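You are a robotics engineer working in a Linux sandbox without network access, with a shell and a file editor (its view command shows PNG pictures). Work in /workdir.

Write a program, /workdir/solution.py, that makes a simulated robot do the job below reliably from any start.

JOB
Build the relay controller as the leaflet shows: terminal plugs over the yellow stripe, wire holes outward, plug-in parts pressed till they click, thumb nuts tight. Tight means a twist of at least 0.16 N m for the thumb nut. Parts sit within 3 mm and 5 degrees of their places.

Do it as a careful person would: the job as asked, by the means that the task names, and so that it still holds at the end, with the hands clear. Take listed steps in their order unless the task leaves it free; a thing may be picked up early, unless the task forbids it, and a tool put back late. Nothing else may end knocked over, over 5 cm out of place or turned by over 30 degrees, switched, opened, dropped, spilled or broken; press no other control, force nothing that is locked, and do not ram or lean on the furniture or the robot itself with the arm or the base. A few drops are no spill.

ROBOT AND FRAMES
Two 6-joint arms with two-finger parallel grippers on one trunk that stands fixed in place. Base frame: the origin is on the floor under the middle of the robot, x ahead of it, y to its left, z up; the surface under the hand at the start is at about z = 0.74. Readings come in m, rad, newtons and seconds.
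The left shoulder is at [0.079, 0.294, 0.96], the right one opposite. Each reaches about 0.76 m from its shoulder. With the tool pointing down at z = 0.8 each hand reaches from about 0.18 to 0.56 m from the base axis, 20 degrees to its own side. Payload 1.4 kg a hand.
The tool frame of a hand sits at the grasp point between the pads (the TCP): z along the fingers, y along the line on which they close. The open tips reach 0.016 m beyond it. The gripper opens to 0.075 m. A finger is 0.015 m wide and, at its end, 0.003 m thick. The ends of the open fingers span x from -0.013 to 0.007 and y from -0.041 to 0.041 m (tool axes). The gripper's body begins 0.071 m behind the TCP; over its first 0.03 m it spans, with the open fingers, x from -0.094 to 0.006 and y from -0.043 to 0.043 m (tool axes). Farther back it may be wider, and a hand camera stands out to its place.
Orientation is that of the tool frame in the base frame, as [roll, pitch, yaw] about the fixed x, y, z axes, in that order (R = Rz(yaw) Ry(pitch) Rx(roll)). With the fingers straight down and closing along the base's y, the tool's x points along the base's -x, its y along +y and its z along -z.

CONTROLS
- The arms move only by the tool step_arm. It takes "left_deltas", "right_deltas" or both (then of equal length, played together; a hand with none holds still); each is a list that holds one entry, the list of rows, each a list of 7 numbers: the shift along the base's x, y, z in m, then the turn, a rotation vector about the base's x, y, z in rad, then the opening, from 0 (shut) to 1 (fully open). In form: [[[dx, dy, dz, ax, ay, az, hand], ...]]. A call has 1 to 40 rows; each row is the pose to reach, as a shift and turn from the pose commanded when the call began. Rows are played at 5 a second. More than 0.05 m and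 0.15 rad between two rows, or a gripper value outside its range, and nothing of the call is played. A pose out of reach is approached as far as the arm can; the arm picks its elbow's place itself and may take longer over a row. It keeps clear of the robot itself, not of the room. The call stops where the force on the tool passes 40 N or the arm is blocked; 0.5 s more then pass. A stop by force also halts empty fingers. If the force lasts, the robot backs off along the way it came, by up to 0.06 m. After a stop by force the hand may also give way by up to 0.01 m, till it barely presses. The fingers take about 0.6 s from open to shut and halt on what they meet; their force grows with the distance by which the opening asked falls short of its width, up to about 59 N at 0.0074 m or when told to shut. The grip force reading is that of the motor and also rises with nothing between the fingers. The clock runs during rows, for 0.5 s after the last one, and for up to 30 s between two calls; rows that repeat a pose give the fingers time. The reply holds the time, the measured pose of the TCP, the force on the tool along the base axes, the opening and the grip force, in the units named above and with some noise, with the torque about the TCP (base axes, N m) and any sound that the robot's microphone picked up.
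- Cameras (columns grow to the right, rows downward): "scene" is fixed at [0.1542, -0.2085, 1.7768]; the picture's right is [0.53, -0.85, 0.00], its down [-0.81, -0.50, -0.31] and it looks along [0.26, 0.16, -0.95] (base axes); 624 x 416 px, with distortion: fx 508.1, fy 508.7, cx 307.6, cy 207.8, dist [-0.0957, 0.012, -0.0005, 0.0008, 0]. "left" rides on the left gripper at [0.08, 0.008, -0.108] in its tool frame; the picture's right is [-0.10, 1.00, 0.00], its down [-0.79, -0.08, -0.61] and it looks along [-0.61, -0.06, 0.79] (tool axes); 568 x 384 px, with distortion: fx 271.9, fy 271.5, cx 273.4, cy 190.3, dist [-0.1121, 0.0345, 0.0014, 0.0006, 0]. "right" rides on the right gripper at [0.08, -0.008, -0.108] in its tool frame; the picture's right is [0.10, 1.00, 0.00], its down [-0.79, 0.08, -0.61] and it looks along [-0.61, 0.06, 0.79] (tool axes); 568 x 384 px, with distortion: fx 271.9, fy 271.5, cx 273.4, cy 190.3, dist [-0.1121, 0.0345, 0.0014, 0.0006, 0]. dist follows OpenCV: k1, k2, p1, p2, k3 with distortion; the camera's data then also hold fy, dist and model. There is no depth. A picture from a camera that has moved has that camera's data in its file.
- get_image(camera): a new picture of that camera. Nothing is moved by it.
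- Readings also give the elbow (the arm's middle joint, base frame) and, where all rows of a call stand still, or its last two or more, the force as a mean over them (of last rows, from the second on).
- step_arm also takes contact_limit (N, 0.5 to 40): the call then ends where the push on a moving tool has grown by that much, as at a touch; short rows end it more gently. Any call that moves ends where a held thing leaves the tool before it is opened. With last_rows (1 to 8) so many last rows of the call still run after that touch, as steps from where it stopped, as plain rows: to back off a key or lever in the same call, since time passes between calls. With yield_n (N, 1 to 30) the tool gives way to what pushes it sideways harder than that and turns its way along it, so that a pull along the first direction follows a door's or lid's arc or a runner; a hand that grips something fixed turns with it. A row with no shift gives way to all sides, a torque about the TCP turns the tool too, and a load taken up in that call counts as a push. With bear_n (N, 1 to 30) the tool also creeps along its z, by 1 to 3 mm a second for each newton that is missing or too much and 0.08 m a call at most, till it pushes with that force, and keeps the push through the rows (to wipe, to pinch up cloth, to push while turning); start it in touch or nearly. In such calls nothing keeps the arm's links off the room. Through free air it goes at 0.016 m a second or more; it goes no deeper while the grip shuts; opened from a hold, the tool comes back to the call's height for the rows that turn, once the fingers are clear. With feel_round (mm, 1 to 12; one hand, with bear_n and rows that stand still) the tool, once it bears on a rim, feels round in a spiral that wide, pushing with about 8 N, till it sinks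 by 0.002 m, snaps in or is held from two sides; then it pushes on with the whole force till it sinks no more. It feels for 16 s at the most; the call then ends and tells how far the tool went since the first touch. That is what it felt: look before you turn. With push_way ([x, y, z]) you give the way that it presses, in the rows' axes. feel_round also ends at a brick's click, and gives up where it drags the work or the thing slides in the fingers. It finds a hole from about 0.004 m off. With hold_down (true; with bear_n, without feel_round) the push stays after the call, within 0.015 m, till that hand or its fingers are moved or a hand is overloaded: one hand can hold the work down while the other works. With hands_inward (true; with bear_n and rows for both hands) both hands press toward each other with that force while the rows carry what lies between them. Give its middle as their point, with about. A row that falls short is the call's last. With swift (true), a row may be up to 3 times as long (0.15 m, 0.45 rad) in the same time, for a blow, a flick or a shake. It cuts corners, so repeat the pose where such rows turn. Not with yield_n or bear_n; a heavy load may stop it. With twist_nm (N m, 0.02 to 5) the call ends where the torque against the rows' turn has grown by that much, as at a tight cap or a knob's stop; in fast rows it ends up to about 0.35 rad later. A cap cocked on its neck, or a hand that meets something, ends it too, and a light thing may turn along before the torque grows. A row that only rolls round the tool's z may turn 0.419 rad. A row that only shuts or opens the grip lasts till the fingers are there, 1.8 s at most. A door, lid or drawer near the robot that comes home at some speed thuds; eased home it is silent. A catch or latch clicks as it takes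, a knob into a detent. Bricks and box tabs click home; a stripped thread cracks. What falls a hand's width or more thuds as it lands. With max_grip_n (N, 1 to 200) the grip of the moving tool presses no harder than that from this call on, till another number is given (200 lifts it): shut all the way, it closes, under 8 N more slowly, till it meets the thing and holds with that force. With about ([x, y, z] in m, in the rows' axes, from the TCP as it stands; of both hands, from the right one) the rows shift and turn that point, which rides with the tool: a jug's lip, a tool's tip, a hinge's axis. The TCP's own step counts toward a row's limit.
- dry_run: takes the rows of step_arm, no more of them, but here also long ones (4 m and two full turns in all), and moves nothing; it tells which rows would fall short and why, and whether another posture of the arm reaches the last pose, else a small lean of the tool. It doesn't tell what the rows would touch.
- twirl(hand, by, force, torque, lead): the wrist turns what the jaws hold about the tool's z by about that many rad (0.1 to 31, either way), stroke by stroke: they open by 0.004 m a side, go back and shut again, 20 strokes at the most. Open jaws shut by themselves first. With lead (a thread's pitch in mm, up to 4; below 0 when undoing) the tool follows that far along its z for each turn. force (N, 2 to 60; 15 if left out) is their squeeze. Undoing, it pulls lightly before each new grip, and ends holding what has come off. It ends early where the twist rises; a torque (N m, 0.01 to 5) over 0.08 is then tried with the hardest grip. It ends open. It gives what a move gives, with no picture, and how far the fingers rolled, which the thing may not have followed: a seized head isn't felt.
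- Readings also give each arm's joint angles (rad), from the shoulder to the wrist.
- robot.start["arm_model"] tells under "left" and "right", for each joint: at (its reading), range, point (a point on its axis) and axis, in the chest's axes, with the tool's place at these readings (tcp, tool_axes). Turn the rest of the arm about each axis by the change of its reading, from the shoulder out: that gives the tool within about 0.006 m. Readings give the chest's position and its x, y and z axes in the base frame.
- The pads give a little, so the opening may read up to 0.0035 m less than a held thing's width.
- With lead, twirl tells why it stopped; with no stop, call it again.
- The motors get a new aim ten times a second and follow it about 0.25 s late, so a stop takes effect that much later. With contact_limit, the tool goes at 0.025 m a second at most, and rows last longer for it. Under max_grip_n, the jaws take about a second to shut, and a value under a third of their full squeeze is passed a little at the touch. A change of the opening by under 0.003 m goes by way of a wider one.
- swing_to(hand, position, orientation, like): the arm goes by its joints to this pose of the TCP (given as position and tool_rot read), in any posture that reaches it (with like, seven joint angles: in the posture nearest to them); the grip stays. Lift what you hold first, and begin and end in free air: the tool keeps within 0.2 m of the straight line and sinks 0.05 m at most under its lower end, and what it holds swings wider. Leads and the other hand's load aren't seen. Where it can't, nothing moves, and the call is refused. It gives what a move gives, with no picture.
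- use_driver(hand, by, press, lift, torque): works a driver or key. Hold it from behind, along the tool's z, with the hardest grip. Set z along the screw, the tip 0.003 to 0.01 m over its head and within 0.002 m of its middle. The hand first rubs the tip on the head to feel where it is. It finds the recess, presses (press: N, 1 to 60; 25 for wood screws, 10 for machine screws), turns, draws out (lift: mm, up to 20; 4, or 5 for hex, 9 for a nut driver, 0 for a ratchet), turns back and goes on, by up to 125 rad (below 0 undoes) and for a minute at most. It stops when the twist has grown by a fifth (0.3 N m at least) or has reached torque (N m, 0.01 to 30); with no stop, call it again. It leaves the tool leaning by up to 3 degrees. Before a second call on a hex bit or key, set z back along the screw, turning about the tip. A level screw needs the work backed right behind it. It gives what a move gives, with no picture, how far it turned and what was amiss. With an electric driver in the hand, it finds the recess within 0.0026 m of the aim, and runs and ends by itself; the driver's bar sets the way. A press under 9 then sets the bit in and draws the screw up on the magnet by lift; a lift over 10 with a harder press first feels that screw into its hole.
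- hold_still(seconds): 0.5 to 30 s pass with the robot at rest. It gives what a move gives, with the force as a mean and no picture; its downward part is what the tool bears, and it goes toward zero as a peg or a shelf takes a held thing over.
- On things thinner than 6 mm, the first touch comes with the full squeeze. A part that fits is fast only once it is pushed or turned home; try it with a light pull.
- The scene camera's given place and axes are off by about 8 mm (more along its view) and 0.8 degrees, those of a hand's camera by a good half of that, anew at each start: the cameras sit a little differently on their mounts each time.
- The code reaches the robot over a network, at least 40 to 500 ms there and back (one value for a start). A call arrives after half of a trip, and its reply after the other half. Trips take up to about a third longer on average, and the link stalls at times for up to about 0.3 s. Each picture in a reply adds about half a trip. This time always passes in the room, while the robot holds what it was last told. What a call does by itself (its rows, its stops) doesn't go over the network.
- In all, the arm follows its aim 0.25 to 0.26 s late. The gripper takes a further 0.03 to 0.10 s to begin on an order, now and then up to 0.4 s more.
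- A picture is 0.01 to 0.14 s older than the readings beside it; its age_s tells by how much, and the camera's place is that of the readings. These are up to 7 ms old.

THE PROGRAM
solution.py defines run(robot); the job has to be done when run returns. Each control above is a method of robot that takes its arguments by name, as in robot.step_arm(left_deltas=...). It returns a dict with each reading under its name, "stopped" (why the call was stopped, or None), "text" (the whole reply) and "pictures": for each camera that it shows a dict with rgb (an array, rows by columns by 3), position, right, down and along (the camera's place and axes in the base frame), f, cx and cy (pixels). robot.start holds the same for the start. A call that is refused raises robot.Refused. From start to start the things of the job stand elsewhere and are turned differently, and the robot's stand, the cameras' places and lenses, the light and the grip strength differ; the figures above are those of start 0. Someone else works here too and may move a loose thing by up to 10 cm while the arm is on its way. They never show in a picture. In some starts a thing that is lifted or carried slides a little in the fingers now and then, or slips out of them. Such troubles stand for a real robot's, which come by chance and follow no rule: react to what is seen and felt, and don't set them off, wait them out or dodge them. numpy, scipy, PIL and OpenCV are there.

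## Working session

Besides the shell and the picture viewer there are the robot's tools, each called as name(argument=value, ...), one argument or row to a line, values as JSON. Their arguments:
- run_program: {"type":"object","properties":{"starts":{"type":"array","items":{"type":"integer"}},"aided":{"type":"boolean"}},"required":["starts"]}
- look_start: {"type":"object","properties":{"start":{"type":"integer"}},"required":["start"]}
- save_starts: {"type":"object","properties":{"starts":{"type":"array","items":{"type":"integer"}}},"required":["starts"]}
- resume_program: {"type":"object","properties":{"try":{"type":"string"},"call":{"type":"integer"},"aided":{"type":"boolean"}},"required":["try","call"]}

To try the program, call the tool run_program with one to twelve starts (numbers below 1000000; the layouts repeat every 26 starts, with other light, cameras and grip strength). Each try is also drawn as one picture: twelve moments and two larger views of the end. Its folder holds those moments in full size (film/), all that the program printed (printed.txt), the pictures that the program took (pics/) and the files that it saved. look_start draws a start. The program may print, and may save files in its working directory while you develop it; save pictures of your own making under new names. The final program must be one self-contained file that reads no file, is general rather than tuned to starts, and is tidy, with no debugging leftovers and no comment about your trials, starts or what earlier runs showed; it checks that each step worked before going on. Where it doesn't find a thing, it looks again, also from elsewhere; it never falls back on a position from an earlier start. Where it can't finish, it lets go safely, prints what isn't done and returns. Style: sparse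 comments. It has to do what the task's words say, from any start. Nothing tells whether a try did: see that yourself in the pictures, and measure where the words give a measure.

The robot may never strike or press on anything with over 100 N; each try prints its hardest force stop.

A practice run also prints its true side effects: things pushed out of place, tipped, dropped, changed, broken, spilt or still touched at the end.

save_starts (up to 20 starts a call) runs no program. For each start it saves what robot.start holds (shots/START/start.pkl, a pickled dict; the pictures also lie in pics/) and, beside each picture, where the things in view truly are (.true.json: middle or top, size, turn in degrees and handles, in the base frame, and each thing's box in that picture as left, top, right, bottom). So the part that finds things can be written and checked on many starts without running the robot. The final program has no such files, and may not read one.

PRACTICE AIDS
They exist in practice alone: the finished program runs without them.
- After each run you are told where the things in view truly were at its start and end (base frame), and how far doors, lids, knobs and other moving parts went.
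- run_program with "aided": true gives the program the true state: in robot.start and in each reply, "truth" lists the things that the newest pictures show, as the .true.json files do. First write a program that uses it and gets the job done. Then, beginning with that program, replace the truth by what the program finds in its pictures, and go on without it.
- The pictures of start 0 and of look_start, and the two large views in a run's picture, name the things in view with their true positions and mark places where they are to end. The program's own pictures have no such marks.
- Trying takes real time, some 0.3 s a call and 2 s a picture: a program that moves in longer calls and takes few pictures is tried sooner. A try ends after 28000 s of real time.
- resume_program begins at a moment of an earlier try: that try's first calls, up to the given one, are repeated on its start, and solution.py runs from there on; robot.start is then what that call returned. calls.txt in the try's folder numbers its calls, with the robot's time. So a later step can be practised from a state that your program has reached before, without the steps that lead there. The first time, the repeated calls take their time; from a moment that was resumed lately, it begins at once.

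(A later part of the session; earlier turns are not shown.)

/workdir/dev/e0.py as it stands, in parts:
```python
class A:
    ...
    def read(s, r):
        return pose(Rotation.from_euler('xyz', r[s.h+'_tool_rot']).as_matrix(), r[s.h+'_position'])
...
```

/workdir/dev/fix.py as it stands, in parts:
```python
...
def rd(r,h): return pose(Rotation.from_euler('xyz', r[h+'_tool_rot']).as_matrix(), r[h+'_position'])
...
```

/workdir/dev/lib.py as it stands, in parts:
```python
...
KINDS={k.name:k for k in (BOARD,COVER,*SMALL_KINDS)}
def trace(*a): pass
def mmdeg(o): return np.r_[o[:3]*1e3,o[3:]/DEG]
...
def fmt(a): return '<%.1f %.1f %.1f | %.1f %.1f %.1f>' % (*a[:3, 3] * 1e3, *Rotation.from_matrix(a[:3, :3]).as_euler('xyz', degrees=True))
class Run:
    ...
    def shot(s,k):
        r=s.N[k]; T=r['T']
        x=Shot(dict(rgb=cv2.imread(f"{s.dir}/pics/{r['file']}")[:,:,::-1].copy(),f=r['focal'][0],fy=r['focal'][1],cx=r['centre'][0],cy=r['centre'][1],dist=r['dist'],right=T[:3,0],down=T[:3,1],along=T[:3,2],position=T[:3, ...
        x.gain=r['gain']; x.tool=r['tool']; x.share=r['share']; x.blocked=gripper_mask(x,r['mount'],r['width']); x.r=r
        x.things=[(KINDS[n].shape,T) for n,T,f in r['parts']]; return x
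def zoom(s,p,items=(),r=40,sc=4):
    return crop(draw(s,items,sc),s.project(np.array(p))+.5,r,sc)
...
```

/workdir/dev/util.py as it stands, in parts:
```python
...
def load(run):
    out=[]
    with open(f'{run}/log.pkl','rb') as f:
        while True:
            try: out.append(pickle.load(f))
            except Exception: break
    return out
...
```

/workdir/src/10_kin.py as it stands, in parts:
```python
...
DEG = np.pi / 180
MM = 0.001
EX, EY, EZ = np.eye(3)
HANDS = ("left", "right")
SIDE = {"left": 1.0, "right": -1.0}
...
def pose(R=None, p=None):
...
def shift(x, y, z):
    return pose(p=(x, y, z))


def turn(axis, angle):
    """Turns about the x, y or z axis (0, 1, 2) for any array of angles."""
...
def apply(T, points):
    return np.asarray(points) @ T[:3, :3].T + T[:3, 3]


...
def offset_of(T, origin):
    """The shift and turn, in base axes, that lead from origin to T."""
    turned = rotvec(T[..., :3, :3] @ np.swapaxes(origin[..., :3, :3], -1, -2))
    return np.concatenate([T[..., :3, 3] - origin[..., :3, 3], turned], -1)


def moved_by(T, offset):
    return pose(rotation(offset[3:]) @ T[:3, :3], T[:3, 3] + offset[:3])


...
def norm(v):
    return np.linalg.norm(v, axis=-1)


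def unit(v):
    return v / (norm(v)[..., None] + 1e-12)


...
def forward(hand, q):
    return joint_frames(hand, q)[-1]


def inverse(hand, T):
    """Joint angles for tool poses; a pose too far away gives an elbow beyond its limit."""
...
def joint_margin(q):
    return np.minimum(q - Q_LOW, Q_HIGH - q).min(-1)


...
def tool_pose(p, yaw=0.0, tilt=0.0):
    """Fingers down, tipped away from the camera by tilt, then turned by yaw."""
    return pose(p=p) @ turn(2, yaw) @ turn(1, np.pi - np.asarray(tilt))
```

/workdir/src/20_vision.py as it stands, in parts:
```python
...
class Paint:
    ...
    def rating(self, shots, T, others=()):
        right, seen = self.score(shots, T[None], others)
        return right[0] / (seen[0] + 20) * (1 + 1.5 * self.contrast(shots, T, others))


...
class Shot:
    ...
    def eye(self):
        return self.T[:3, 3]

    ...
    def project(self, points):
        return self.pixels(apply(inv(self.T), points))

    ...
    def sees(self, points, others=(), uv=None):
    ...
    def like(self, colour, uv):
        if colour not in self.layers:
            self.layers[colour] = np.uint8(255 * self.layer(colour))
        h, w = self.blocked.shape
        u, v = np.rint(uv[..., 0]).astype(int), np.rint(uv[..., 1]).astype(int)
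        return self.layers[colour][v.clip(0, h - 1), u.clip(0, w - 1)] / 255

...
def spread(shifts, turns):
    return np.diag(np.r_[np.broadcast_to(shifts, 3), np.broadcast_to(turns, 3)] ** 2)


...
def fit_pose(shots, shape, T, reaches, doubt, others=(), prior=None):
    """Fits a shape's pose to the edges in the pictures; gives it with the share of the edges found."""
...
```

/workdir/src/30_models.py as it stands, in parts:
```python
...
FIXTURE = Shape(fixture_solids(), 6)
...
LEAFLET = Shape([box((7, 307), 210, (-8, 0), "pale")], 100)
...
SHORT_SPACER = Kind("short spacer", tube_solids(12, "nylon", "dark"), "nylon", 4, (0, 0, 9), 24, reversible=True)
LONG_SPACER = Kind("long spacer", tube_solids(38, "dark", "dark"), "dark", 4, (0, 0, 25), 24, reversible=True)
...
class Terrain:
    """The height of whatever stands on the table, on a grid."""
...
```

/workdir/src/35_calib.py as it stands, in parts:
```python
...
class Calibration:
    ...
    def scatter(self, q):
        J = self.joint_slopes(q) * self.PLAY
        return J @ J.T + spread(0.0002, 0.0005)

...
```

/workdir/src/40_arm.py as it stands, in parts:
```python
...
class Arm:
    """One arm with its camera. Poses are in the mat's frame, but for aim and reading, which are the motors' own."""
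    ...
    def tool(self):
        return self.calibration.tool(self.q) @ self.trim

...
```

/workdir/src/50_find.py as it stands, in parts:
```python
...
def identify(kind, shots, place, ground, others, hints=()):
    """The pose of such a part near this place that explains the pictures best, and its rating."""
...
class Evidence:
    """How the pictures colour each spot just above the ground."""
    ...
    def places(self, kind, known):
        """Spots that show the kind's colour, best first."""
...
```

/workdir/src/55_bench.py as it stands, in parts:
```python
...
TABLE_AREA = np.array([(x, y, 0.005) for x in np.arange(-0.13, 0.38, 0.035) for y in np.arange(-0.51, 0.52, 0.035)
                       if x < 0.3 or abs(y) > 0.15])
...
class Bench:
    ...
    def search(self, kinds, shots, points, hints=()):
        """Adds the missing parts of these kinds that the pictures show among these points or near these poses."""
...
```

```bash
cd /workdir && python - <<'E'
exec(open('dev/lib.py').read())
R=Run('013_start16')
p=np.array([.245,-.359,-.002]); ims=[]
ks=[k for k in sorted(R.N) if k<=50]
shots=[R.shot(k) for k in ks]
for k,s in zip(ks,shots):
    if s.sees(p[None])[0]:
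        print(k,s.eye*1e3,norm(s.eye-p)*1e3,s.share,s.like('nylon',s.project(p+.005*EZ)))
        ims.append(zoom(s,p,(),40,4))
cv2.imwrite('v/a.png',np.hstack(ims))
parts=[(KINDS[n].shape,T) for n,T,f in R.N[53]['parts'] if n!='short spacer']
floor=Terrain([(FIXTURE,np.eye(4))])
ev=Evidence(shots,TABLE_AREA.min(0)-.02,TABLE_AREA.max(0)+.02,floor,R.N[53]['leaflet'])
pl=ev.places(SHORT_SPACER,[(FIXTURE,np.eye(4))]+parts)
for x in pl[:14]:
    T,r=identify(SHORT_SPACER,shots,x,floor,[(FIXTURE,np.eye(4))]+parts+[(LEAFLET,R.N[53]['leaflet'])]); print(x*1e3,fmt(T),round(r,2))
print(fmt(R.N[53]['leaflet']))
E
```

```text
14 [  0.63 378.12 265.32] 821.2946829891071 0.5755443585925971 0.027450980392156862
18 [-148.1   128.19  306.61] 697.9457951807659 0.6712682577376871 0.18823529411764706
35 [  -7.22 -257.    278.46] 390.7402840330881 0.5441760157431228 0.0
38 [-174.09 -213.92  319.69] 547.8799916861802 0.5970215531101195 0.0
40 [ -62.59 -166.5   321.35] 486.0294220448476 0.6645003224147853 0.0
42 [-19.59 -62.05 279.29] 487.14579341615064 0.5086286290890156 0.0
45 [  78.2  -310.39  245.27] 302.20621570347146 0.45264784810478315 0.0
50 [  46.33 -461.51  245.8 ] 333.7395106611836 0.6315247646254486 0.0
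[ 110. -350.    7.] <108.5 -349.8 0.0 | 0.0 -0.0 -32.8> 0.52
[ 142. -262.    7.] <142.2 -262.8 0.0 | 0.0 -0.0 18.6> 0.41
[-110. -238.   -1.] <-107.1 -237.2 -8.0 | 0.0 -0.0 53.1> 0.65
[182. -26.   7.] <179.0 -12.2 -0.0 | -0.0 -89.7 100.5> 0.01
[182. -10.   7.] <175.2 -14.7 1.2 | -0.0 -26.8 -75.4> 0.01
[-74.  -2.   7.] <-77.5 2.7 6.4 | 150.0 -90.0 0.0> 0.0
[-74.  18.   7.] <-80.1 20.8 0.0 | 0.0 -0.0 0.3> 0.0
[-74. -22.   7.] <-74.7 -18.8 -1.2 | -0.0 -69.3 62.8> 0.0
[-58.  90.  12.] <-53.8 91.0 11.4 | 91.3 -90.0 0.0> 0.0
[-74. -42.   7.] <-70.3 -37.6 -4.5 | 0.0 -16.7 117.5> 0.0
[58. 86. 12.] <63.3 85.9 11.4 | -9.1 -90.0 0.0> 0.03
[-30. -94.  12.] <-24.8 -93.5 -2.3 | 0.0 -8.9 20.5> 0.02
[ 254. -362.   -1.] <244.5 -358.6 -8.0 | 0.0 -0.0 -14.5> 0.31
[-150.  498.   -1.] <-143.0 511.4 -12.2 | -0.0 -38.9 8.5> 0.0
<300.0 10.6 -8.0 | -0.0 -60.0 -3.9><sys>:0: UserWarning: Gimbal lock detected. Setting third angle to zero since it is not possible to uniquely determine all angles.
```

View /workdir/v/a.png

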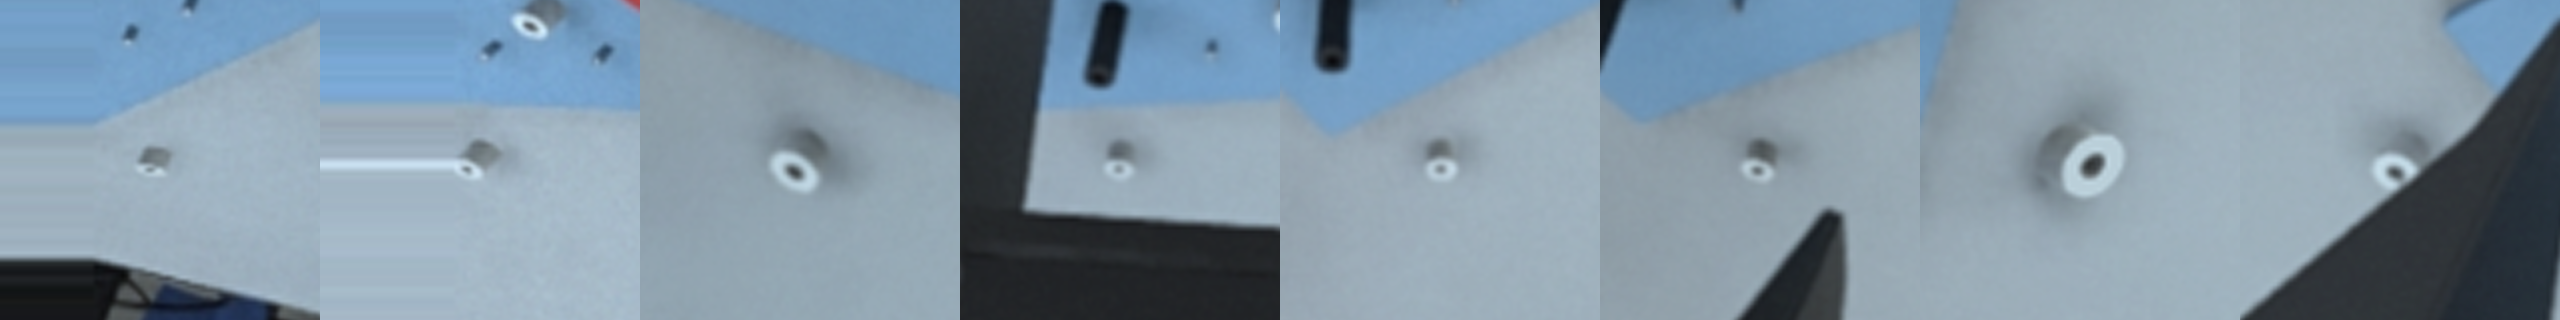

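```bash
cd /workdir && grep -h -B1 " confirm " runs/013_start*/trace.txt | grep -v '^--' | paste - - | awk '{n=""; for(i=1;i<=NF;i++) if($i=="confirm") n=$(i+1); print n,$6,$7,$8,$9,$10,$11,$12,$13}' | tr -d '[]' | python -c "
import sys,numpy as np,collections
D=collections.defaultdict(list)
for l in sys.stdin:
    w=l.split(); D[w[0]].append([float(x) for x in w[1:9]])
np.set_printoptions(precision=2,suppress=True,linewidth=200)
for k,v in D.items():
    v=np.array(v); print(k,len(v),'share',np.percentile(v[:,0],[0,10,50]),'rating',np.percentile(v[:,1],[0,10,50]),'xy',np.percentile(np.hypot(v[:,2],v[:,3]),[50,90,100]),'z',np.percentile(v[:,4],[0,50,100]))
"; grep -E "==== long|goal|lowered|confirm long|dive|track" runs/013_start8/trace.txt | awk '/==== long/{f=1} /confirm long/{c++} f&&c<4' | grep -B3 -A0 "confirm" | cut -c1-130;  grep -B4 "confirm long" runs/013_start8/trace.txt | tail -5 | cut -c1-150
```

```text
short 47 share [0.23 0.47 0.55] rating [0.11 0.21 0.26] xy [0.72 0.91 1.14] z [-0.3  0.1  0.5]
board 11 share [0.54 0.59 0.65] rating [0.49 0.53 0.59] xy [0.82 1.06 1.35] z [-0.7 -0.5 -0.3]
relay 30 share [0.21 0.45 0.67] rating [0.   0.02 0.52] xy [0.73 1.43 1.65] z [-3.5  -0.85  1.3 ]
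orange 9 share [0.55 0.55 0.73] rating [0.69 0.78 1.1 ] xy [0.45 0.64 0.86] z [-0.2  0.3  0.6]
green 9 share [0.47 0.49 0.58] rating [0.73 0.73 0.85] xy [0.5  0.91 0.95] z [-1.2  0.   1.8]
processor 9 share [0.5  0.69 0.81] rating [0.39 0.43 0.63] xy [0.72 1.09 1.1 ] z [-2.  -0.4  0.4]
long 36 share [0.24 0.51 0.57] rating [0.19 0.58 0.72] xy [0.52 0.97 1.12] z [0.  0.6 1. ]
cover 9 share [0.59 0.6  0.72] rating [0.58 0.59 0.69] xy [0.54 0.95 0.99] z [0.5 0.8 1.3]
 454  685.0 501 dive 0 [0.0 0.0] [0.0 0.0] [-0.6 0.8 -8.6]
 455  687.0 501 lowered [0.7 -0.9 -0.4 0.1 -0.1 -0.2]
 459  689.3 507 track 0.678 0.604 0.837 [-0.5 0.2 0.5 0.2 0.3 0.0]
 459  689.3 507 confirm long spacer True
--
 479  720.1 526 dive 0 [0.0 0.0] [0.0 0.0] [0.8 1.8 -9.0]
 480  722.1 526 lowered [0.8 -0.8 -0.5 -0.1 -0.3 0.1]
 484  724.4 533 track 0.696 0.723 1.002 [0.0 0.4 0.6 -0.1 0.1 -0.0]
 484  724.4 533 confirm long spacer True
--
 657 1069.7 712 dive 0 [0.0 0.0] [0.0 0.0] [0.6 -1.1 -9.5]
 658 1070.5 712 lowered [1.0 0.6 -3.0 0.0 -0.5 0.0]
 662 1073.5 718 track 0.568 0.782 0.756 [0.3 -0.3 0.2 0.0 -0.1 -0.0]
 662 1073.5 718 confirm long spacer True
 689 1114.2 742 dive 1 [0.0 0.5] [-0.7 -1.4] [1.2 2.7 -9.1]
 690 1116.2 742 lowered [0.3 1.4 -0.1 0.1 0.1 0.5]
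 691 1116.2 748 sense 0.600 0.264 1.026 [-0.2 0.1 0.2 -0.0 0.1 -0.0] <-50.7 83.4 18.9 | -0.0 -0.2 75.7>
 694 1118.5 751 track 0.587 0.238 0.188 [0.1 -0.2 0.2 0.4 -0.1 0.0]
 694 1118.5 751 confirm long spacer True
```

```bash
cd /workdir && awk '$1>=484 && $1<=694' runs/013_start8/trace.txt | grep -E "====|goal| set |MISHAP|sought|confirm" | cut -c1-165;  awk '$1>=676 && $1<=694' runs/013_start8/trace.txt | cut -c1-150; python - <<'E'
exec(open('dev/lib.py').read())
R=Run('013_start8'); ims=[]
for k in [k for k in sorted(R.N) if 736<=k<=757]:
    s=R.shot(k); p=np.array([-.0525,.08,.045])
    ims.append(zoom(s,p,[(LONG_SPACER.shape,T) for T in s.r['held']],50,3)); print(k)
cv2.imwrite('v/a.png',np.hstack(ims[:6]))
E
```

```text
 484  724.4 533 confirm long spacer True
 492  739.7 541 ==== long spacer right 4.027 0.011 <302.1 -341.6 -6.3 | 0.0 -0.3 11.7> <296.1 -341.3 25.6 | 179.9 40.3 176.6>
 499  753.1 548 goal <52.5 -80.0 18.6 | 0.0 0.0 75.0> 2.481 <-22.0 -328.0 0.0 | 0.0 0.0 -60.0> 5.460
 632 1025.2 686 set [-3.6 -0.4 8.2 -0.4 0.6 0.6]
 642 1047.0 698 ==== long spacer right 5.679 0.011 <-17.1 -373.3 6.4 | -89.5 -90.0 0.0> <-17.3 -354.7 16.1 | -180.0 -45.0 90.5>
 652 1058.3 708 goal <52.5 -80.0 56.6 | -180.0 0.0 -90.0> 3.150 <-22.0 -328.0 38.0 | -180.0 0.0 -120.0> 5.806
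 662 1073.5 718 confirm long spacer True
 667 1079.8 723 ==== long spacer left 11.404 0.011 <-133.5 -189.8 -1.6 | 0.0 -90.0 178.5> <-103.0 -187.3 14.3 | 160.5 41.4 1.4>
 681 1096.6 737 goal <-52.5 80.0 18.6 | 0.0 0.0 75.0> 3.982 <-22.0 250.3 0.4 | -1.3 -4.8 105.0> 6.337
 694 1118.5 751 confirm long spacer True
 676 1090.3 732 track 0.377 0.380 0.365 [0.9 -0.8 -0.0 -0.0 -0.0 0.8]
 677 1092.1 732 down [-0.3 -4.7 1.3]
 678 1092.1 734 track 0.309 0.370 0.331 [0.5 0.9 -0.0 -0.0 -0.0 -0.6]
 678 1092.1 734 miss [-1.5 -5.3 2.4]
 679 1095.2 734 miss [-0.2 -1.3 -0.1]
 680 1096.6 734 gripped 11.100 12.800
 681 1096.6 737 sense 0.422 0.178 0.709 [-0.5 0.5 1.3 0.0 1.8 0.0] <-133.8 -199.7 -0.1 | -162.2 -87.4 -3.8>
 681 1096.6 737 goal <-52.5 80.0 18.6 | 0.0 0.0 75.0> 3.982 <-22.0 250.3 0.4 | -1.3 -4.8 105.0> 6.337
 683 1104.6 740 sense 0.543 0.148 0.956 [0.9 0.0 -0.9 -0.0 -0.4 -0.0] <-55.9 79.0 86.1 | 0.1 -0.5 74.8>
 685 1107.2 742 sense 0.563 0.159 0.862 [0.9 -0.1 -0.9 -0.0 -0.3 -0.0] <-52.3 79.1 74.7 | -0.2 -0.6 74.9>
 685 1107.2 742 over [0.2 -0.9 7.7 0.6 -0.3 -0.1]
 686 1109.3 742 dive 0 [0.0 0.0] [0.0 0.0] [-1.0 -2.1 0.7]
 688 1112.4 742 over [-1.5 -0.2 6.3 -0.0 0.3 -0.1]
 689 1114.2 742 dive 1 [0.0 0.5] [-0.7 -1.4] [1.2 2.7 -9.1]
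 690 1116.2 742 lowered [0.3 1.4 -0.1 0.1 0.1 0.5]
 691 1116.2 748 sense 0.600 0.264 1.026 [-0.2 0.1 0.2 -0.0 0.1 -0.0] <-50.7 83.4 18.9 | -0.0 -0.2 75.7>
 694 1118.5 751 track 0.587 0.238 0.188 [0.1 -0.2 0.2 0.4 -0.1 0.0]
 694 1118.5 751 confirm long spacer True
737
740
742
748
751
754
757
```

View /workdir/v/a.png

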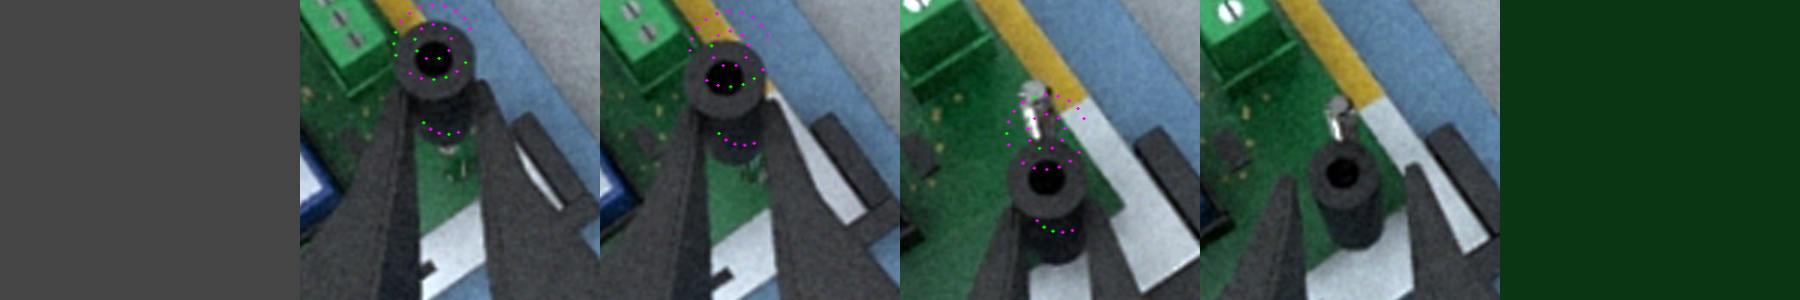

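```bash
cd /workdir && nproc && cat > t20.py <<'E'
exec(open('dev/lib.py').read())
import sys,pickle,warnings,time; warnings.filterwarnings('ignore')
from multiprocessing import Pool
def parseT(s):
    v=[float(x) for x in s.replace('|',' ').split()]
    return pose(Rotation.from_euler('xyz',v[3:],degrees=True).as_matrix(),np.array(v[:3])*1e-3)
def senses(name):
    out=[];kind=None;n=0;pick=0
    for l in open(f'runs/{name}/trace.txt'):
        w=l.split()
        if len(w)<4: continue
        if w[3]=='====': kind=re.search(r'==== (.*) (left|right)',l).group(1); n=0; pick+=1
        if w[3]=='sense':
            out.append(dict(run=name,pic=int(w[2]),kind=kind,n=n,pick=pick,share=float(w[5]),rating=float(w[6]),T=parseT(re.search('<(.*)>',l).group(1)))); n+=1
    return out
def work(name):
    R=Run(name); out=[]
    for e in senses(name):
        if e['n']>3: continue
        kind=KINDS[e['kind']]; s=R.shot(e['pic']); across=s.tool[:3,1]; ahead=unit(np.cross(across,EZ)); up=np.cross(ahead,across)
        axes=np.kron(np.eye(2),np.column_stack([ahead,across,up])); D=axes@spread((.002,.0005,.002),(.004,.03,.01))@axes.T
        fits=[]
        for a in (-6,-3,0,3,6):
            for d in (-6,-3,0,3,6,9,12):
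                T,sh=fit_pose([s],kind.shape,pose(p=(a*ahead-d*up)*MM)@e['T'],(4,2,2),D)
                fits.append((sh,kind.paint.rating([s],T),T))
        e['fits']=fits; e['axes']=axes; e['tool']=s.tool; out.append(e)
    return out
if __name__=='__main__':
    names=[d.split('/')[-1] for d in glob.glob('runs/013_*')]
    with Pool(4) as p: E=sum(p.map(work,names,1),[])
    pickle.dump(E,open('v/senses.pkl','wb'))
E
time python t20.py && python - <<'E'
exec(open('dev/lib.py').read())
import pickle
E=pickle.load(open('v/senses.pkl','rb'))
for k in KINDS:
    X=[]
    for e in E:
        if e['kind']==k:
            b=max(e['fits'],key=lambda f:f[0]); o=e['axes'].T@offset_of(b[2],e['T']); X.append([e['share'],b[0],*mmdeg(o)[[0,2,4]]])
    X=np.array(X); print(k,len(X),'share',np.percentile(X[:,0],[0,5,25,50]),'best',np.percentile(X[:,1],[0,5,25,50]),'gain>.1:',(X[:,1]-X[:,0]>.1).sum(),'ahead',np.percentile(X[:,2],[10,50,90]),'up',np.percentile(X[:,3],[10,50,90]))
for e in E:
    b=max(e['fits'],key=lambda f:f[0])
    if b[0]-e['share']>.12 and e['n']<2: print(e['run'],e['pic'],e['kind'],e['n'],'%.2f %.2f -> %.2f %.2f'%(e['share'],e['rating'],b[0],b[1]),mmdeg(e['axes'].T@offset_of(b[2],e['T'])))
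E
```

```text
2
board 48 share [0.4  0.47 0.58 0.62] best [0.52 0.55 0.62 0.64] gain>.1: 4 ahead [-0.31 -0.07  0.05] up [-0.07  0.07  0.41]
cover 36 share [0.49 0.53 0.62 0.75] best [0.53 0.55 0.64 0.75] gain>.1: 0 ahead [-0.22 -0.05  0.09] up [-0.05  0.03  0.36]
relay 146 share [0.03 0.23 0.42 0.48] best [0.07 0.34 0.44 0.52] gain>.1: 16 ahead [-0.93  0.16  2.12] up [-3.92 -0.37  1.79]
processor module 34 share [0.   0.15 0.48 0.57] best [0.   0.2  0.5  0.57] gain>.1: 1 ahead [-0.92 -0.13  0.98] up [-0.77  0.33  1.67]
green plug 35 share [0.49 0.51 0.61 0.72] best [0.48 0.52 0.64 0.72] gain>.1: 0 ahead [-0.17  0.4   1.38] up [-2.31 -0.69  0.24]
orange plug 59 share [0.2  0.28 0.53 0.65] best [0.32 0.46 0.6  0.68] gain>.1: 7 ahead [-0.72  0.33  3.1 ] up [-3.73 -0.62  0.72]
thumb nut 198 share [0.03 0.43 0.59 0.67] best [0.21 0.47 0.63 0.68] gain>.1: 5 ahead [-1.13 -0.42  0.78] up [-0.96  0.6   1.64]
long spacer 148 share [0.13 0.31 0.48 0.56] best [0.39 0.42 0.52 0.58] gain>.1: 15 ahead [-1.88 -1.04  1.54] up [-1.36  2.2   3.34]
short spacer 198 share [0.   0.08 0.26 0.38] best [0.   0.19 0.29 0.41] gain>.1: 17 ahead [-3.2  -0.24  2.59] up [-5.37  0.31  4.65]
013_start15 343 processor module 1 0.21 1.14 -> 0.35 1.33 [ 0.59  0.01  4.16 -0.04 -0.05  0.12]
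013_start22 316 relay 0 0.31 0.80 -> 0.74 0.82 [ 1.78  0.05 -0.1  -0.02  0.52 -0.  ]
013_start22 342 relay 1 0.24 0.55 -> 0.37 0.45 [-1.53 -0.05 -8.41 -0.02 -0.11  0.04]
013_start10 67 short spacer 0 0.02 0.46 -> 0.26 0.64 [ 2.13  0.07  2.67 -0.   -0.12  0.  ]
013_start10 70 short spacer 1 0.08 0.29 -> 0.36 0.20 [ 2.13  0.05  2.3  -0.   -0.1   0.  ]
013_start10 261 relay 1 0.54 0.96 -> 0.67 0.97 [ 4.12  0.16 -2.01 -0.04 -1.48  0.07]
013_start10 740 thumb nut 0 0.55 1.07 -> 0.68 1.07 [ 2.71  0.17 -8.49  0.    0.05  0.  ]
013_start7 168 short spacer 0 0.08 0.47 -> 0.27 0.79 [6.44 0.01 6.57 0.   0.2  0.01]
013_start7 172 short spacer 1 0.19 0.54 -> 0.39 0.57 [ 4.25  0.13  6.42 -0.   -0.07 -0.  ]
013_start7 337 relay 0 0.63 0.94 -> 0.76 0.92 [-0.56 -0.08 -4.16  0.    0.17  0.06]
013_start8 193 board 0 0.40 1.00 -> 0.63 0.92 [ 1.98  0.04  0.17 -0.1   0.05 -0.02]
013_start8 195 board 1 0.46 1.06 -> 0.66 1.04 [ 1.84  0.22 -0.67 -0.04  0.63  0.27]
013_start8 260 relay 0 0.40 0.95 -> 0.57 0.88 [ 8.16 -0.59 -3.8  -0.01  3.21  0.13]
013_start8 262 relay 1 0.43 0.98 -> 0.61 0.97 [ 8.95 -0.31 -4.11  0.    3.19 -0.  ]
013_start8 353 orange plug 1 0.51 1.51 -> 0.74 1.52 [ -3.67  -0.08 -10.82  -0.     4.7    0.11]
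013_start8 548 long spacer 0 0.66 0.94 -> 0.86 0.98 [ 5.19  0.18 -2.38  0.02  0.04  0.  ]
013_start8 550 long spacer 1 0.57 0.91 -> 0.86 0.98 [ 4.5   0.12 -2.14  0.01  0.37  0.  ]
013_start8 708 long spacer 0 0.23 0.91 -> 0.53 0.98 [ 4.76 -0.    0.92  0.    0.05  0.01]
013_start8 710 long spacer 1 0.13 0.76 -> 0.62 0.68 [-0.56  0.01  4.2  -0.   -0.03 -0.  ]
013_start8 737 long spacer 0 0.18 0.71 -> 0.42 1.15 [-0.4   0.09  6.24  0.   -0.94 -0.07]
013_start8 740 long spacer 1 0.15 0.96 -> 0.69 1.29 [ 5.95 -0.01  4.84 -0.02  1.39  0.  ]
013_start6 98 short spacer 1 0.09 0.20 -> 0.25 0.28 [-5.74  0.35 -8.5  -0.01  0.18  0.  ]
013_start9 124 short spacer 0 0.12 0.48 -> 0.25 0.20 [-6.96 -0.09 -3.66  0.   -0.09 -0.  ]
013_start9 288 orange plug 0 0.20 0.47 -> 0.67 1.44 [ 6.21  0.2   1.49  0.01  0.21 -0.04]
013_start9 291 orange plug 1 0.23 0.47 -> 0.74 1.50 [ 6.67  0.4   1.92  0.02 -0.09 -0.09]
013_start9 597 long spacer 0 0.61 0.98 -> 0.79 0.98 [ 0.59  0.1   2.26  0.01 -0.58  0.  ]
013_start9 600 long spacer 1 0.47 0.96 -> 0.67 0.98 [4.31 0.26 0.82 0.01 0.9  0.  ]
013_start2 886 thumb nut 0 0.07 0.60 -> 0.73 1.19 [ 6.88  0.02  2.27 -0.    0.8  -0.  ]
013_start2 889 thumb nut 1 0.04 0.63 -> 0.62 1.00 [ 8.09  0.01  1.12 -0.    0.45  0.  ]
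013_start0 1178 relay 1 0.41 0.96 -> 0.57 0.85 [ 1.24 -0.04  2.43  0.02 -4.51 -0.03]
013_start0 1403 relay 0 0.30 0.81 -> 0.53 0.84 [ 1.12 -0.05  8.21  0.   -4.35 -0.09]
real	1m57.912s
user	3m35.469s
sys	0m6.015s
```

```bash
cd /workdir && python - <<'E'
exec(open('dev/lib.py').read())
import pickle
E=[e for e in pickle.load(open('v/senses.pkl','rb')) if e['kind']=='short spacer']
E.sort(key=lambda e:e['share']); Rs={}; ims=[]
for e in E[:18]+E[20:200:15]:
    R=Rs.get(e['run']) or Rs.setdefault(e['run'],Run(e['run'])); s=R.shot(e['pic'])
    im=zoom(s,apply(e['T'],SHORT_SPACER.shape.centre),[(SHORT_SPACER.shape,e['T'])],30,3); cv2.putText(im,'%s:%d %d %.2f'%(e['run'][9:],e['pic'],e['n'],e['share']),(2,12),0,.45,(0,255,255),1); ims.append(im)
cv2.imwrite('v/a.png',np.vstack([np.hstack(ims[i:i+10]) for i in range(0,30,10)]))
E
```

```text
(no output)
```

View /workdir/v/a.png

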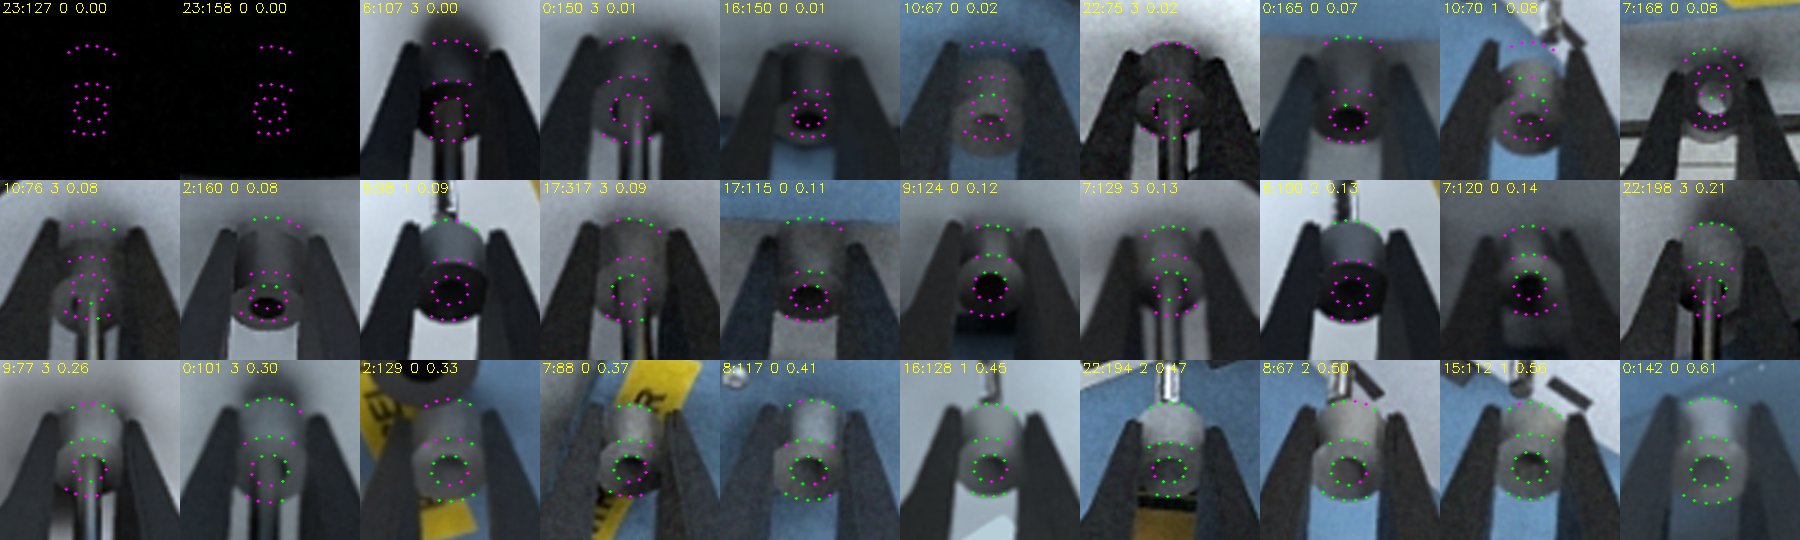

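```bash
cd /workdir && awk '$1>=595 && $1<=760' runs/013_start7/trace.txt | grep -vE "inspect|SKIPP" | cut -c1-135 | head -42; python - <<'E'
exec(open('dev/lib.py').read())
import collections
C=collections.Counter()
for d in glob.glob('runs/013_*'):
    for n,kw,r in load(d):
        if n=='dry_run':
            m=re.search(r'\(row \d+: ([^;]*)',r['text']); C[m.group(1) if m else 'ok']+=1
print(C)
E
```

```text
 595  910.1 643 ==== thumb nut right 1.737 0.007 <-120.2 -52.6 -8.0 | 0.0 -0.0 -22.6> <-120.5 -53.4 11.5 | -180.0 5.0 -112.6>
 598  910.1 643 MISHAP the trunk is in the right arm's way
 604  918.5 656 ==== thumb nut right 1.670 0.011 <-120.3 -52.8 -8.0 | -0.0 -0.0 15.9> <-121.1 -51.5 11.4 | 180.0 10.0 120.9>
 607  918.5 656 MISHAP the trunk is in the right arm's way
 615  927.1 667 ==== thumb nut left 2.232 0.011 <-120.3 -52.9 -8.0 | 0.0 -0.0 14.0> <-120.9 -50.7 15.2 | 180.0 15.0 104.0>
 621  932.6 667 MISHAP the trunk is in the left arm's way
 627  937.4 676 ==== thumb nut right 2.321 0.007 <-120.4 -52.8 -8.0 | 0.0 -0.0 137.2> <-119.3 -53.9 10.4 | 180.0 10.0 -42.8>
 633  942.6 676 MISHAP the trunk is in the right arm's way
 639  947.6 688 ==== thumb nut right 2.315 0.007 <-120.4 -52.3 -8.0 | -0.0 -0.0 56.7> <-120.2 -53.1 10.5 | 180.0 -5.0 101.7>
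 642  947.6 688 MISHAP the trunk is in the right arm's way
 648  956.1 700 ==== thumb nut left 2.529 0.007 <-120.2 -52.8 -8.0 | 0.0 -0.0 22.1> <-122.1 -51.4 10.3 | 180.0 15.0 142.1>
 654  965.3 706 track 0.071 0.000 0.000 [0.0 0.0 0.0 0.0 0.0 0.0]
 655  966.7 706 CUT None ht_elbow: [0.109, -0.3359, 1.2211] left joints allow a turn about the tool's z of: [0.873, -1.396] chest posit
 655  966.7 706 down [-3.7 -1.4 -16.8]
 657  967.6 710 track 0.157 0.000 0.000 [0.0 0.0 0.0 0.0 0.0 0.0]
 658  969.2 710 CUT None ht_elbow: [0.109, -0.3359, 1.2211] left joints allow a turn about the tool's z of: [0.873, -1.396] chest posit
 658  969.2 710 down [-7.6 2.6 -17.8]
 660  970.2 713 track 0.201 0.000 0.000 [0.0 0.0 0.0 0.0 0.0 0.0]
 661  971.8 713 CUT None ht_elbow: [0.109, -0.3359, 1.2211] left joints allow a turn about the tool's z of: [0.873, -1.396] chest posit
 661  971.8 713 down [-4.3 3.2 -17.1]
 663  972.7 716 track 0.168 0.000 0.000 [0.0 0.0 0.0 0.0 0.0 0.0]
 663  972.7 716 MISHAP the fingers don't get round the thumb nut
 674  986.4 727 ==== thumb nut right 2.673 0.007 <-120.3 -52.8 -8.0 | 0.0 -0.0 68.2> <-121.6 -53.8 10.4 | 180.0 10.0 -141.8>
 682  996.7 735 track 0.602 0.712 0.896 [0.0 0.2 -0.0 -0.0 -0.0 0.0]
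 683  998.1 735 CUT None dy; short by 0.004 m and 0.0 rad) right joints allow a turn about the tool's z of: [2.269, -0.873] chest posit
 683  998.1 735 down [-1.0 -1.3 -15.7]
 685  999.0 738 track 0.611 0.452 0.356 [-0.1 0.1 0.0 0.0 0.0 0.0]
 686 1000.4 738 CUT None dy; short by 0.006 m and 0.0 rad) right joints allow a turn about the tool's z of: [0.349, -0.524] chest posit
 686 1000.4 738 down [1.4 3.9 -14.6]
 688 1001.4 741 track 0.601 0.071 0.000 [-0.1 0.2 0.0 -0.0 -0.0 -0.0]
 689 1003.0 741 CUT None dy; short by 0.008 m and 0.0 rad) right joints allow a turn about the tool's z of: [2.269, -0.873] chest posit
 689 1003.0 741 down [-3.1 0.1 -14.4]
 691 1003.9 744 track 0.599 0.797 1.052 [-0.0 0.0 0.0 0.0 0.0 0.0]
 691 1003.9 744 MISHAP the fingers don't get round the thumb nut
 699 1016.0 752 ==== thumb nut right 2.928 0.007 <-120.2 -52.9 -8.0 | 0.0 -0.0 21.0> <-120.1 -53.7 10.5 | -180.0 5.0 -84.0>
 702 1016.0 752 MISHAP the trunk is in the right arm's way
 708 1024.5 762 ==== thumb nut right 2.766 0.011 <-120.3 -52.9 -8.0 | 0.0 -0.0 33.3> <-120.3 -52.9 16.0 | 180.0 0.0 -176.7>
 711 1029.0 765 track 0.726 0.429 0.338 [0.1 0.0 -0.0 0.0 0.0 -0.0]
 712 1030.5 765 down [1.2 -0.5 -6.4]
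 714 1031.5 768 track 0.731 0.404 0.318 [-0.1 -0.1 0.0 -0.0 -0.0 -0.0]
 715 1033.1 768 down [-0.7 -0.0 -6.6]
 717 1034.1 771 track 0.728 0.569 0.533 [0.2 0.1 -0.0 -0.0 -0.0 -0.0]
Counter({'ok': 735, 'joint 6 at its end (1 is at the shoulder)': 278, "the arm would meet the robot's body": 106, 'joint 4 at its end (1 is at the shoulder)': 51, "the arm can't take that pose from this posture": 7})
```

```bash
cd /workdir && ls dev *.py runs | tr '\n' ' ' | cut -c1-1500; python - <<'E'
exec(open('dev/lib.py').read())
for name in ('013_start7','013_start2','013_start9','013_start22','013_start23'):
    d='runs/'+name
    L=[x for x in load(d) if x[0]!='note']; aim={h:rd(L[0][2],h) for h in HANDS}; seen=[]
    for i,(n,kw,r) in enumerate(L):
        if n=='swing_to': aim[kw['hand']]=pose(Rotation.from_euler('xyz',kw['orientation']).as_matrix(),kw['position'])
        if n in('step_arm','dry_run'):
            h=[h for h in HANDS if h+'_deltas' in kw][0]
            P=np.array([moved_by(aim[h],np.array(x[:6])) for x in kw[h+'_deltas'][0]])
            if "robot's body" in r['text']:
                m=re.search(r"row (\d+): the arm would meet",r['text'])
                T=P[int(m.group(1))-1]; room=T[0,:3]@Arm.BULK.T+T[0,3]-Arm.TRUNK
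                if all(abs(T-S).max()>.06 for S in seen) and len(seen)<9: print(name[9:],i,n[:3],h,fmt(T),(room*1e3).round()); seen.append(T)
            if n=='step_arm':
                aim[h]=P[-1]
                if r.get('stopped') or 'out of reach' in r['text'] or "robot's body" in r['text']: aim[h]=rd(r,h)
E
```

```text
ed.py mont.py show.py sm.py solution.py t1.py t10.py t11.py t12.py t13.py t14.py t2.py t20.py t21.py t22.py t23.py t24.py t3.py t4.py t5.py t6.py t7.py t8.py t9.py  dev: e0.py e1.py e2.py e3.py e4.py e5.py e6.py e7.py fix.py lib.py log.py util.py  runs: 003_start0 004_start0 004_start26 004_start52 004_start78 005_start0 005_start1 005_start104 005_start18 005_start26 005_start52 005_start6 005_start7 006_start0 006_start26 007_start1 007_start8 008_start19 008_start2 009_start11 009_start2 010_start11 010_start2 011_start0 011_start11 011_start21 012_start0 012_start11 012_start16 012_start19 012_start2 012_start21 013_start0 013_start10 013_start15 013_start16 013_start17 013_start2 013_start22 013_start23 013_start6 013_start7 013_start8 013_start9 
7 596 dry right <224.7 -202.9 788.8 | -179.1 6.5 -111.4> [ 67.  45.  34. 108.  89.  37.]
7 605 dry right <223.9 -200.2 801.3 | 178.7 10.3 121.8> [ 47.  44. 106.  38.  96.  29.]
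7 619 dry left <225.8 -206.4 793.5 | 179.3 14.2 104.1> [ 77.  46. 104.  26.  79.  29.]
7 625 dry left <203.0 -55.6 839.3 | -162.1 -11.8 123.6> [ 79.  23. 123.  62. 117. 124.]
7 631 dry right <227.5 -203.0 813.5 | -178.2 9.8 -41.4> [183.  47.  13.  66.  17.  31.]
7 640 dry right <225.4 -204.5 872.4 | 178.6 -4.7 103.0> [ 86.  45. 109.  31.  83.  44.]
7 655 ste left <225.6 -204.0 770.2 | 178.8 14.2 141.8> [ 17.  46. 101.  52. 109.  20.]
7 670 dry left <201.5 -55.8 838.7 | -163.5 -13.5 128.8> [ 71.  21. 122.  66. 121. 125.]
7 683 ste right <220.0 -205.3 769.0 | -179.4 10.9 -140.7> [ 18.  40.  50. 101. 108.  27.]
2 641 ste right <241.2 119.9 767.3 | -178.0 10.6 155.6> [ 28.  61. 119.  86. 140.  54.]
2 664 ste left <234.0 132.3 760.9 | 179.3 7.8 160.2> [ 20.  54. 112.  85. 137.  53.]
2 696 ste right <240.9 116.9 774.8 | -178.7 13.7 -140.2> [ 35.  61.  67. 118. 124.  37.]
2 728 ste left <232.7 128.2 772.8 | 177.5 14.6 -137.5> [ 34.  53.  59. 113. 117.  37.]
2 748 dry right <244.1 121.1 792.7 | 179.1 9.6 -39.3> [205.  64.  32.  83.  35.  54.]
2 760 ste right <238.0 120.4 776.6 | -178.0 15.0 -176.9> [  6.  58.  91.  95. 133.  28.]
2 784 ste left <232.8 131.6 772.6 | -180.0 12.8 139.8> [ 30.  53. 112.  60. 118.  35.]
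2 803 ste left <233.3 130.6 772.4 | 177.9 13.8 -171.4> [  5.  53.  85.  97. 131.  30.]
2 1127 dry right <303.7 -228.8 804.7 | 161.2 36.7 -172.0> [ 57. 124. 117. 143. 163.  25.]
9 258 ste right <263.3 -102.2 781.2 | -177.0 15.8 179.5> [ 30.  83. 118. 117. 157.  51.]
9 271 ste right <280.4 -87.8 795.2 | 179.8 21.1 178.5> [ 40. 100. 127. 125. 165.  45.]
9 281 ste right <289.3 -78.9 797.1 | 178.0 25.3 177.3> [ 43. 109. 129. 126. 165.  36.]
22 82 ste left <229.0 -76.8 768.2 | 178.4 10.7 136.7> [ 31.  49. 110.  55. 113.  34.]
22 106 ste left <231.3 -77.5 759.3 | -179.7 7.0 -139.1> [ 37.  51.  65. 117. 123.  52.]
22 157 ste right <234.8 -123.4 758.4 | 179.3 5.0 -152.5> [ 31.  55.  84. 121. 139.  66.]
```

```bash
cd /workdir && cp solution.py bak/solution_013.py && cp -r src bak/src_013 && cat > dev/e8.py <<'E'

import re, pickle
def run(robot):
    st = robot.start; rng = np.random.default_rng(int(st['pictures']['scene']['rgb'].sum()) % 1000); out = []
    while len(out) < 900:
        hand = HANDS[rng.integers(2)]
        aim = pose(Rotation.from_euler("xyz", st[hand + "_tool_rot"]).as_matrix(), st[hand + "_position"])
        T = tool_pose([0, SIDE[hand] * rng.uniform(-0.28, 0.4), rng.choice([0.755, 0.755, rng.uniform(0.755, 0.86), rng.uniform(0.755, 0.98)])], rng.uniform(-np.pi, np.pi), rng.uniform(-40, 45) * DEG) @ turn(0, rng.normal() * 0.1)
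        P = np.array([shift(x, 0, 0) @ T for x in np.arange(0.36, 0.15, -0.006)])
        q = inverse(hand, P); ok = joint_margin(q) > 0.02
        k = np.flatnonzero(ok)
        if len(k) < 8 or P[k[-1], 0, 3] > 0.27: continue
        P = P[k[0]:k[-1] + 1][-34:]; q0 = inverse(hand, aim); q1 = inverse(hand, P[0])
        path = np.concatenate([forward(hand, q0 + np.linspace(0, 1, 7)[1:-1, None] * (q1 - q0)), P])
        rows = offset_of(path, aim)
        for i in range(1, len(rows)):
            v = rows[i, 3:]; w = v - 2 * np.pi * unit(v)
            if norm(w - rows[i - 1, 3:]) < norm(v - rows[i - 1, 3:]): rows[i, 3:] = w
        try: text = robot.dry_run(**{hand + "_deltas": [np.c_[rows, np.ones(len(rows))].tolist()]})["text"]
        except robot.Refused as e: text = 'REFUSED ' + str(e)
        out.append((hand, path, text))
    pickle.dump(out, open('guard.pkl', 'wb'))
E
cat src/10_kin.py dev/e8.py > solution.py
```

```text
(no output)
```

run_program(
  starts=[0,26],
)

```text
start 0: the program ran to its end; ended at 78 s after 900 calls; force stops 0; side effects: none; picture: runs/014_start0/film.png
truly, at the start (base frame, m): short spacer middle [0.463, -0.242, 0.754], turned 123.0 degrees; long spacer middle [0.238, -0.048, 0.759], turned -54.0 degrees; short spacer middle [0.499, -0.149, 0.754], turned -11.0 degrees; long spacer middle [0.442, -0.313, 0.767], turned -42.0 degrees; short spacer middle [0.539, -0.111, 0.754], turned 79.0 degrees; long spacer middle [0.243, -0.197, 0.759], turned -44.0 degrees; short spacer middle [0.565, -0.162, 0.746], turned -2.0 degrees; long spacer middle [0.608, -0.339, 0.759], turned -75.0 degrees; main board middle [0.381, 0.374, 0.761], turned 174.0 degrees; clear cover middle [0.332, -0.25, 0.767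], turned -90.0 degrees; plug-in relay middle [0.677, 0.229, 0.755], turned 83.0 degrees; plug-in relay middle [0.457, 0.206, 0.763], turned -5.0 degrees; plug-in relay middle [0.574, 0.088, 0.75], turned 0.0 degrees; green terminal plug middle [0.484, 0.078, 0.758], turned -27.0 degrees; orange terminal plug middle [0.533, -0.058, 0.758], turned -33.0 degrees; processor module middle [0.624, 0.273, 0.749], turned -14.0 degrees
truly, at the end (base frame, m): short spacer middle [0.463, -0.242, 0.754], turned 123.0 degrees; long spacer middle [0.238, -0.048, 0.759], turned -54.0 degrees; short spacer middle [0.499, -0.149, 0.754], turned -11.0 degrees; long spacer middle [0.442, -0.313, 0.767], turned -42.0 degrees; short spacer middle [0.539, -0.111, 0.754], turned 79.0 degrees; long spacer middle [0.243, -0.197, 0.759], turned -44.0 degrees; short spacer middle [0.565, -0.162, 0.746], turned -2.0 degrees; long spacer middle [0.608, -0.339, 0.759], turned -75.0 degrees; main board middle [0.381, 0.374, 0.761], turned 174.0 degrees; clear cover middle [0.332, -0.25, 0.767], turned -90.0 degrees; plug-in relay middle [0.677, 0.229, 0.755], turned 83.0 degrees; plug-in relay middle [0.457, 0.206, 0.763], turned -5.0 degrees; plug-in relay middle [0.574, 0.088, 0.75], turned 0.0 degrees; green terminal plug middle [0.484, 0.078, 0.758], turned -27.0 degrees; orange terminal plug middle [0.533, -0.058, 0.758], turned -33.0 degrees; processor module middle [0.624, 0.273, 0.749], turned -14.0 degrees

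start 26: the program ran to its end; ended at 44 s after 900 calls; force stops 0; side effects: none; picture: runs/014_start26/film.png
truly, at the start (base frame, m): short spacer middle [0.463, -0.242, 0.754], turned 123.0 degrees; long spacer middle [0.238, -0.048, 0.759], turned -54.0 degrees; short spacer middle [0.499, -0.149, 0.754], turned -11.0 degrees; long spacer middle [0.442, -0.313, 0.767], turned -42.0 degrees; short spacer middle [0.539, -0.111, 0.754], turned 79.0 degrees; long spacer middle [0.243, -0.197, 0.759], turned -44.0 degrees; short spacer middle [0.565, -0.162, 0.746], turned -2.0 degrees; long spacer middle [0.608, -0.339, 0.759], turned -75.0 degrees; main board middle [0.381, 0.374, 0.761], turned 174.0 degrees; clear cover middle [0.332, -0.25, 0.767], turned -90.0 degrees; plug-in relay middle [0.677, 0.229, 0.755], turned 83.0 degrees; plug-in relay middle [0.457, 0.206, 0.763], turned -5.0 degrees; plug-in relay middle [0.574, 0.088, 0.75], turned 0.0 degrees; green terminal plug middle [0.484, 0.078, 0.758], turned -27.0 degrees; orange terminal plug middle [0.533, -0.058, 0.758], turned -33.0 degrees; processor module middle [0.624, 0.273, 0.749], turned -14.0 degrees
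truly, at the end (base frame, m): short spacer middle [0.463, -0.242, 0.754], turned 123.0 degrees; long spacer middle [0.238, -0.048, 0.759], turned -54.0 degrees; short spacer middle [0.499, -0.149, 0.754], turned -11.0 degrees; long spacer middle [0.442, -0.313, 0.767], turned -42.0 degrees; short spacer middle [0.539, -0.111, 0.754], turned 79.0 degrees; long spacer middle [0.243, -0.197, 0.759], turned -44.0 degrees; short spacer middle [0.565, -0.162, 0.746], turned -2.0 degrees; long spacer middle [0.608, -0.339, 0.759], turned -75.0 degrees; main board middle [0.381, 0.374, 0.761], turned 174.0 degrees; clear cover middle [0.332, -0.25, 0.767], turned -90.0 degrees; plug-in relay middle [0.677, 0.229, 0.755], turned 83.0 degrees; plug-in relay middle [0.457, 0.206, 0.763], turned -5.0 degrees; plug-in relay middle [0.574, 0.088, 0.75], turned 0.0 degrees; green terminal plug middle [0.484, 0.078, 0.758], turned -27.0 degrees; orange terminal plug middle [0.533, -0.058, 0.758], turned -33.0 degrees; processor module middle [0.624, 0.273, 0.749], turned -14.0 degrees
```

```bash
cd /workdir && cat > t25.py <<'E'
exec(open('dev/lib.py').read())
import pickle,collections
D=[];C=collections.Counter()
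for d in glob.glob('runs/014_*'):
    for hand,path,text in pickle.load(open(d+'/guard.pkl','rb')):
        m=re.search(r"\(row (\d+): ([^;]*)",text)
        C[(m.group(2)[:30],int(m.group(1))>6) if m else text[:40]]+=1
        if m and 'body' in m.group(2) and int(m.group(1))>6: D.append((hand,shift(.003,0,0)@path[int(m.group(1))-1],1))
        elif not m and 'REFUSED' not in text: D.append((hand,path[-1],0))
if __name__=='__main__':
    print(C)
    import matplotlib; matplotlib.use('Agg'); import matplotlib.pyplot as P
    X=np.array([[T[0,3],T[1,3]*SIDE[h],T[2,3],np.arctan2(-T[0,1],T[1,1])*SIDE[h]/DEG,np.arcsin(-T[2,0])/DEG,(T[0,:3]@Arm.BULK.T+T[0,3]-Arm.TRUNK).min()] for h,T,b in D if b])
    f,A=P.subplots(2,3,figsize=(16,8))
    for a,(i,j,c) in zip(A.ravel(),[(3,4,0),(3,4,5),(1,2,5),(4,0,3),(3,0,4),(1,5,2)]): f.colorbar(a.scatter(X[:,i],X[:,j],c=X[:,c],s=8,cmap='jet'))
    P.tight_layout();P.savefig('v/a.png',dpi=90)
E
python t25.py
```

```text
Counter({("the arm would meet the robot's", True): 1372, 'every row is in reach': 169, ('the arm would meet the other a', False): 163, ("the arm would meet the robot's", False): 84, ('the arm would meet the other a', True): 12})Traceback (most recent call last):
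  File "/workdir/t25.py", line 12, in <module>
    import matplotlib; matplotlib.use('Agg'); import matplotlib.pyplot as P
    ^^^^^^^^^^^^^^^^^
ModuleNotFoundError: No module named 'matplotlib'
```

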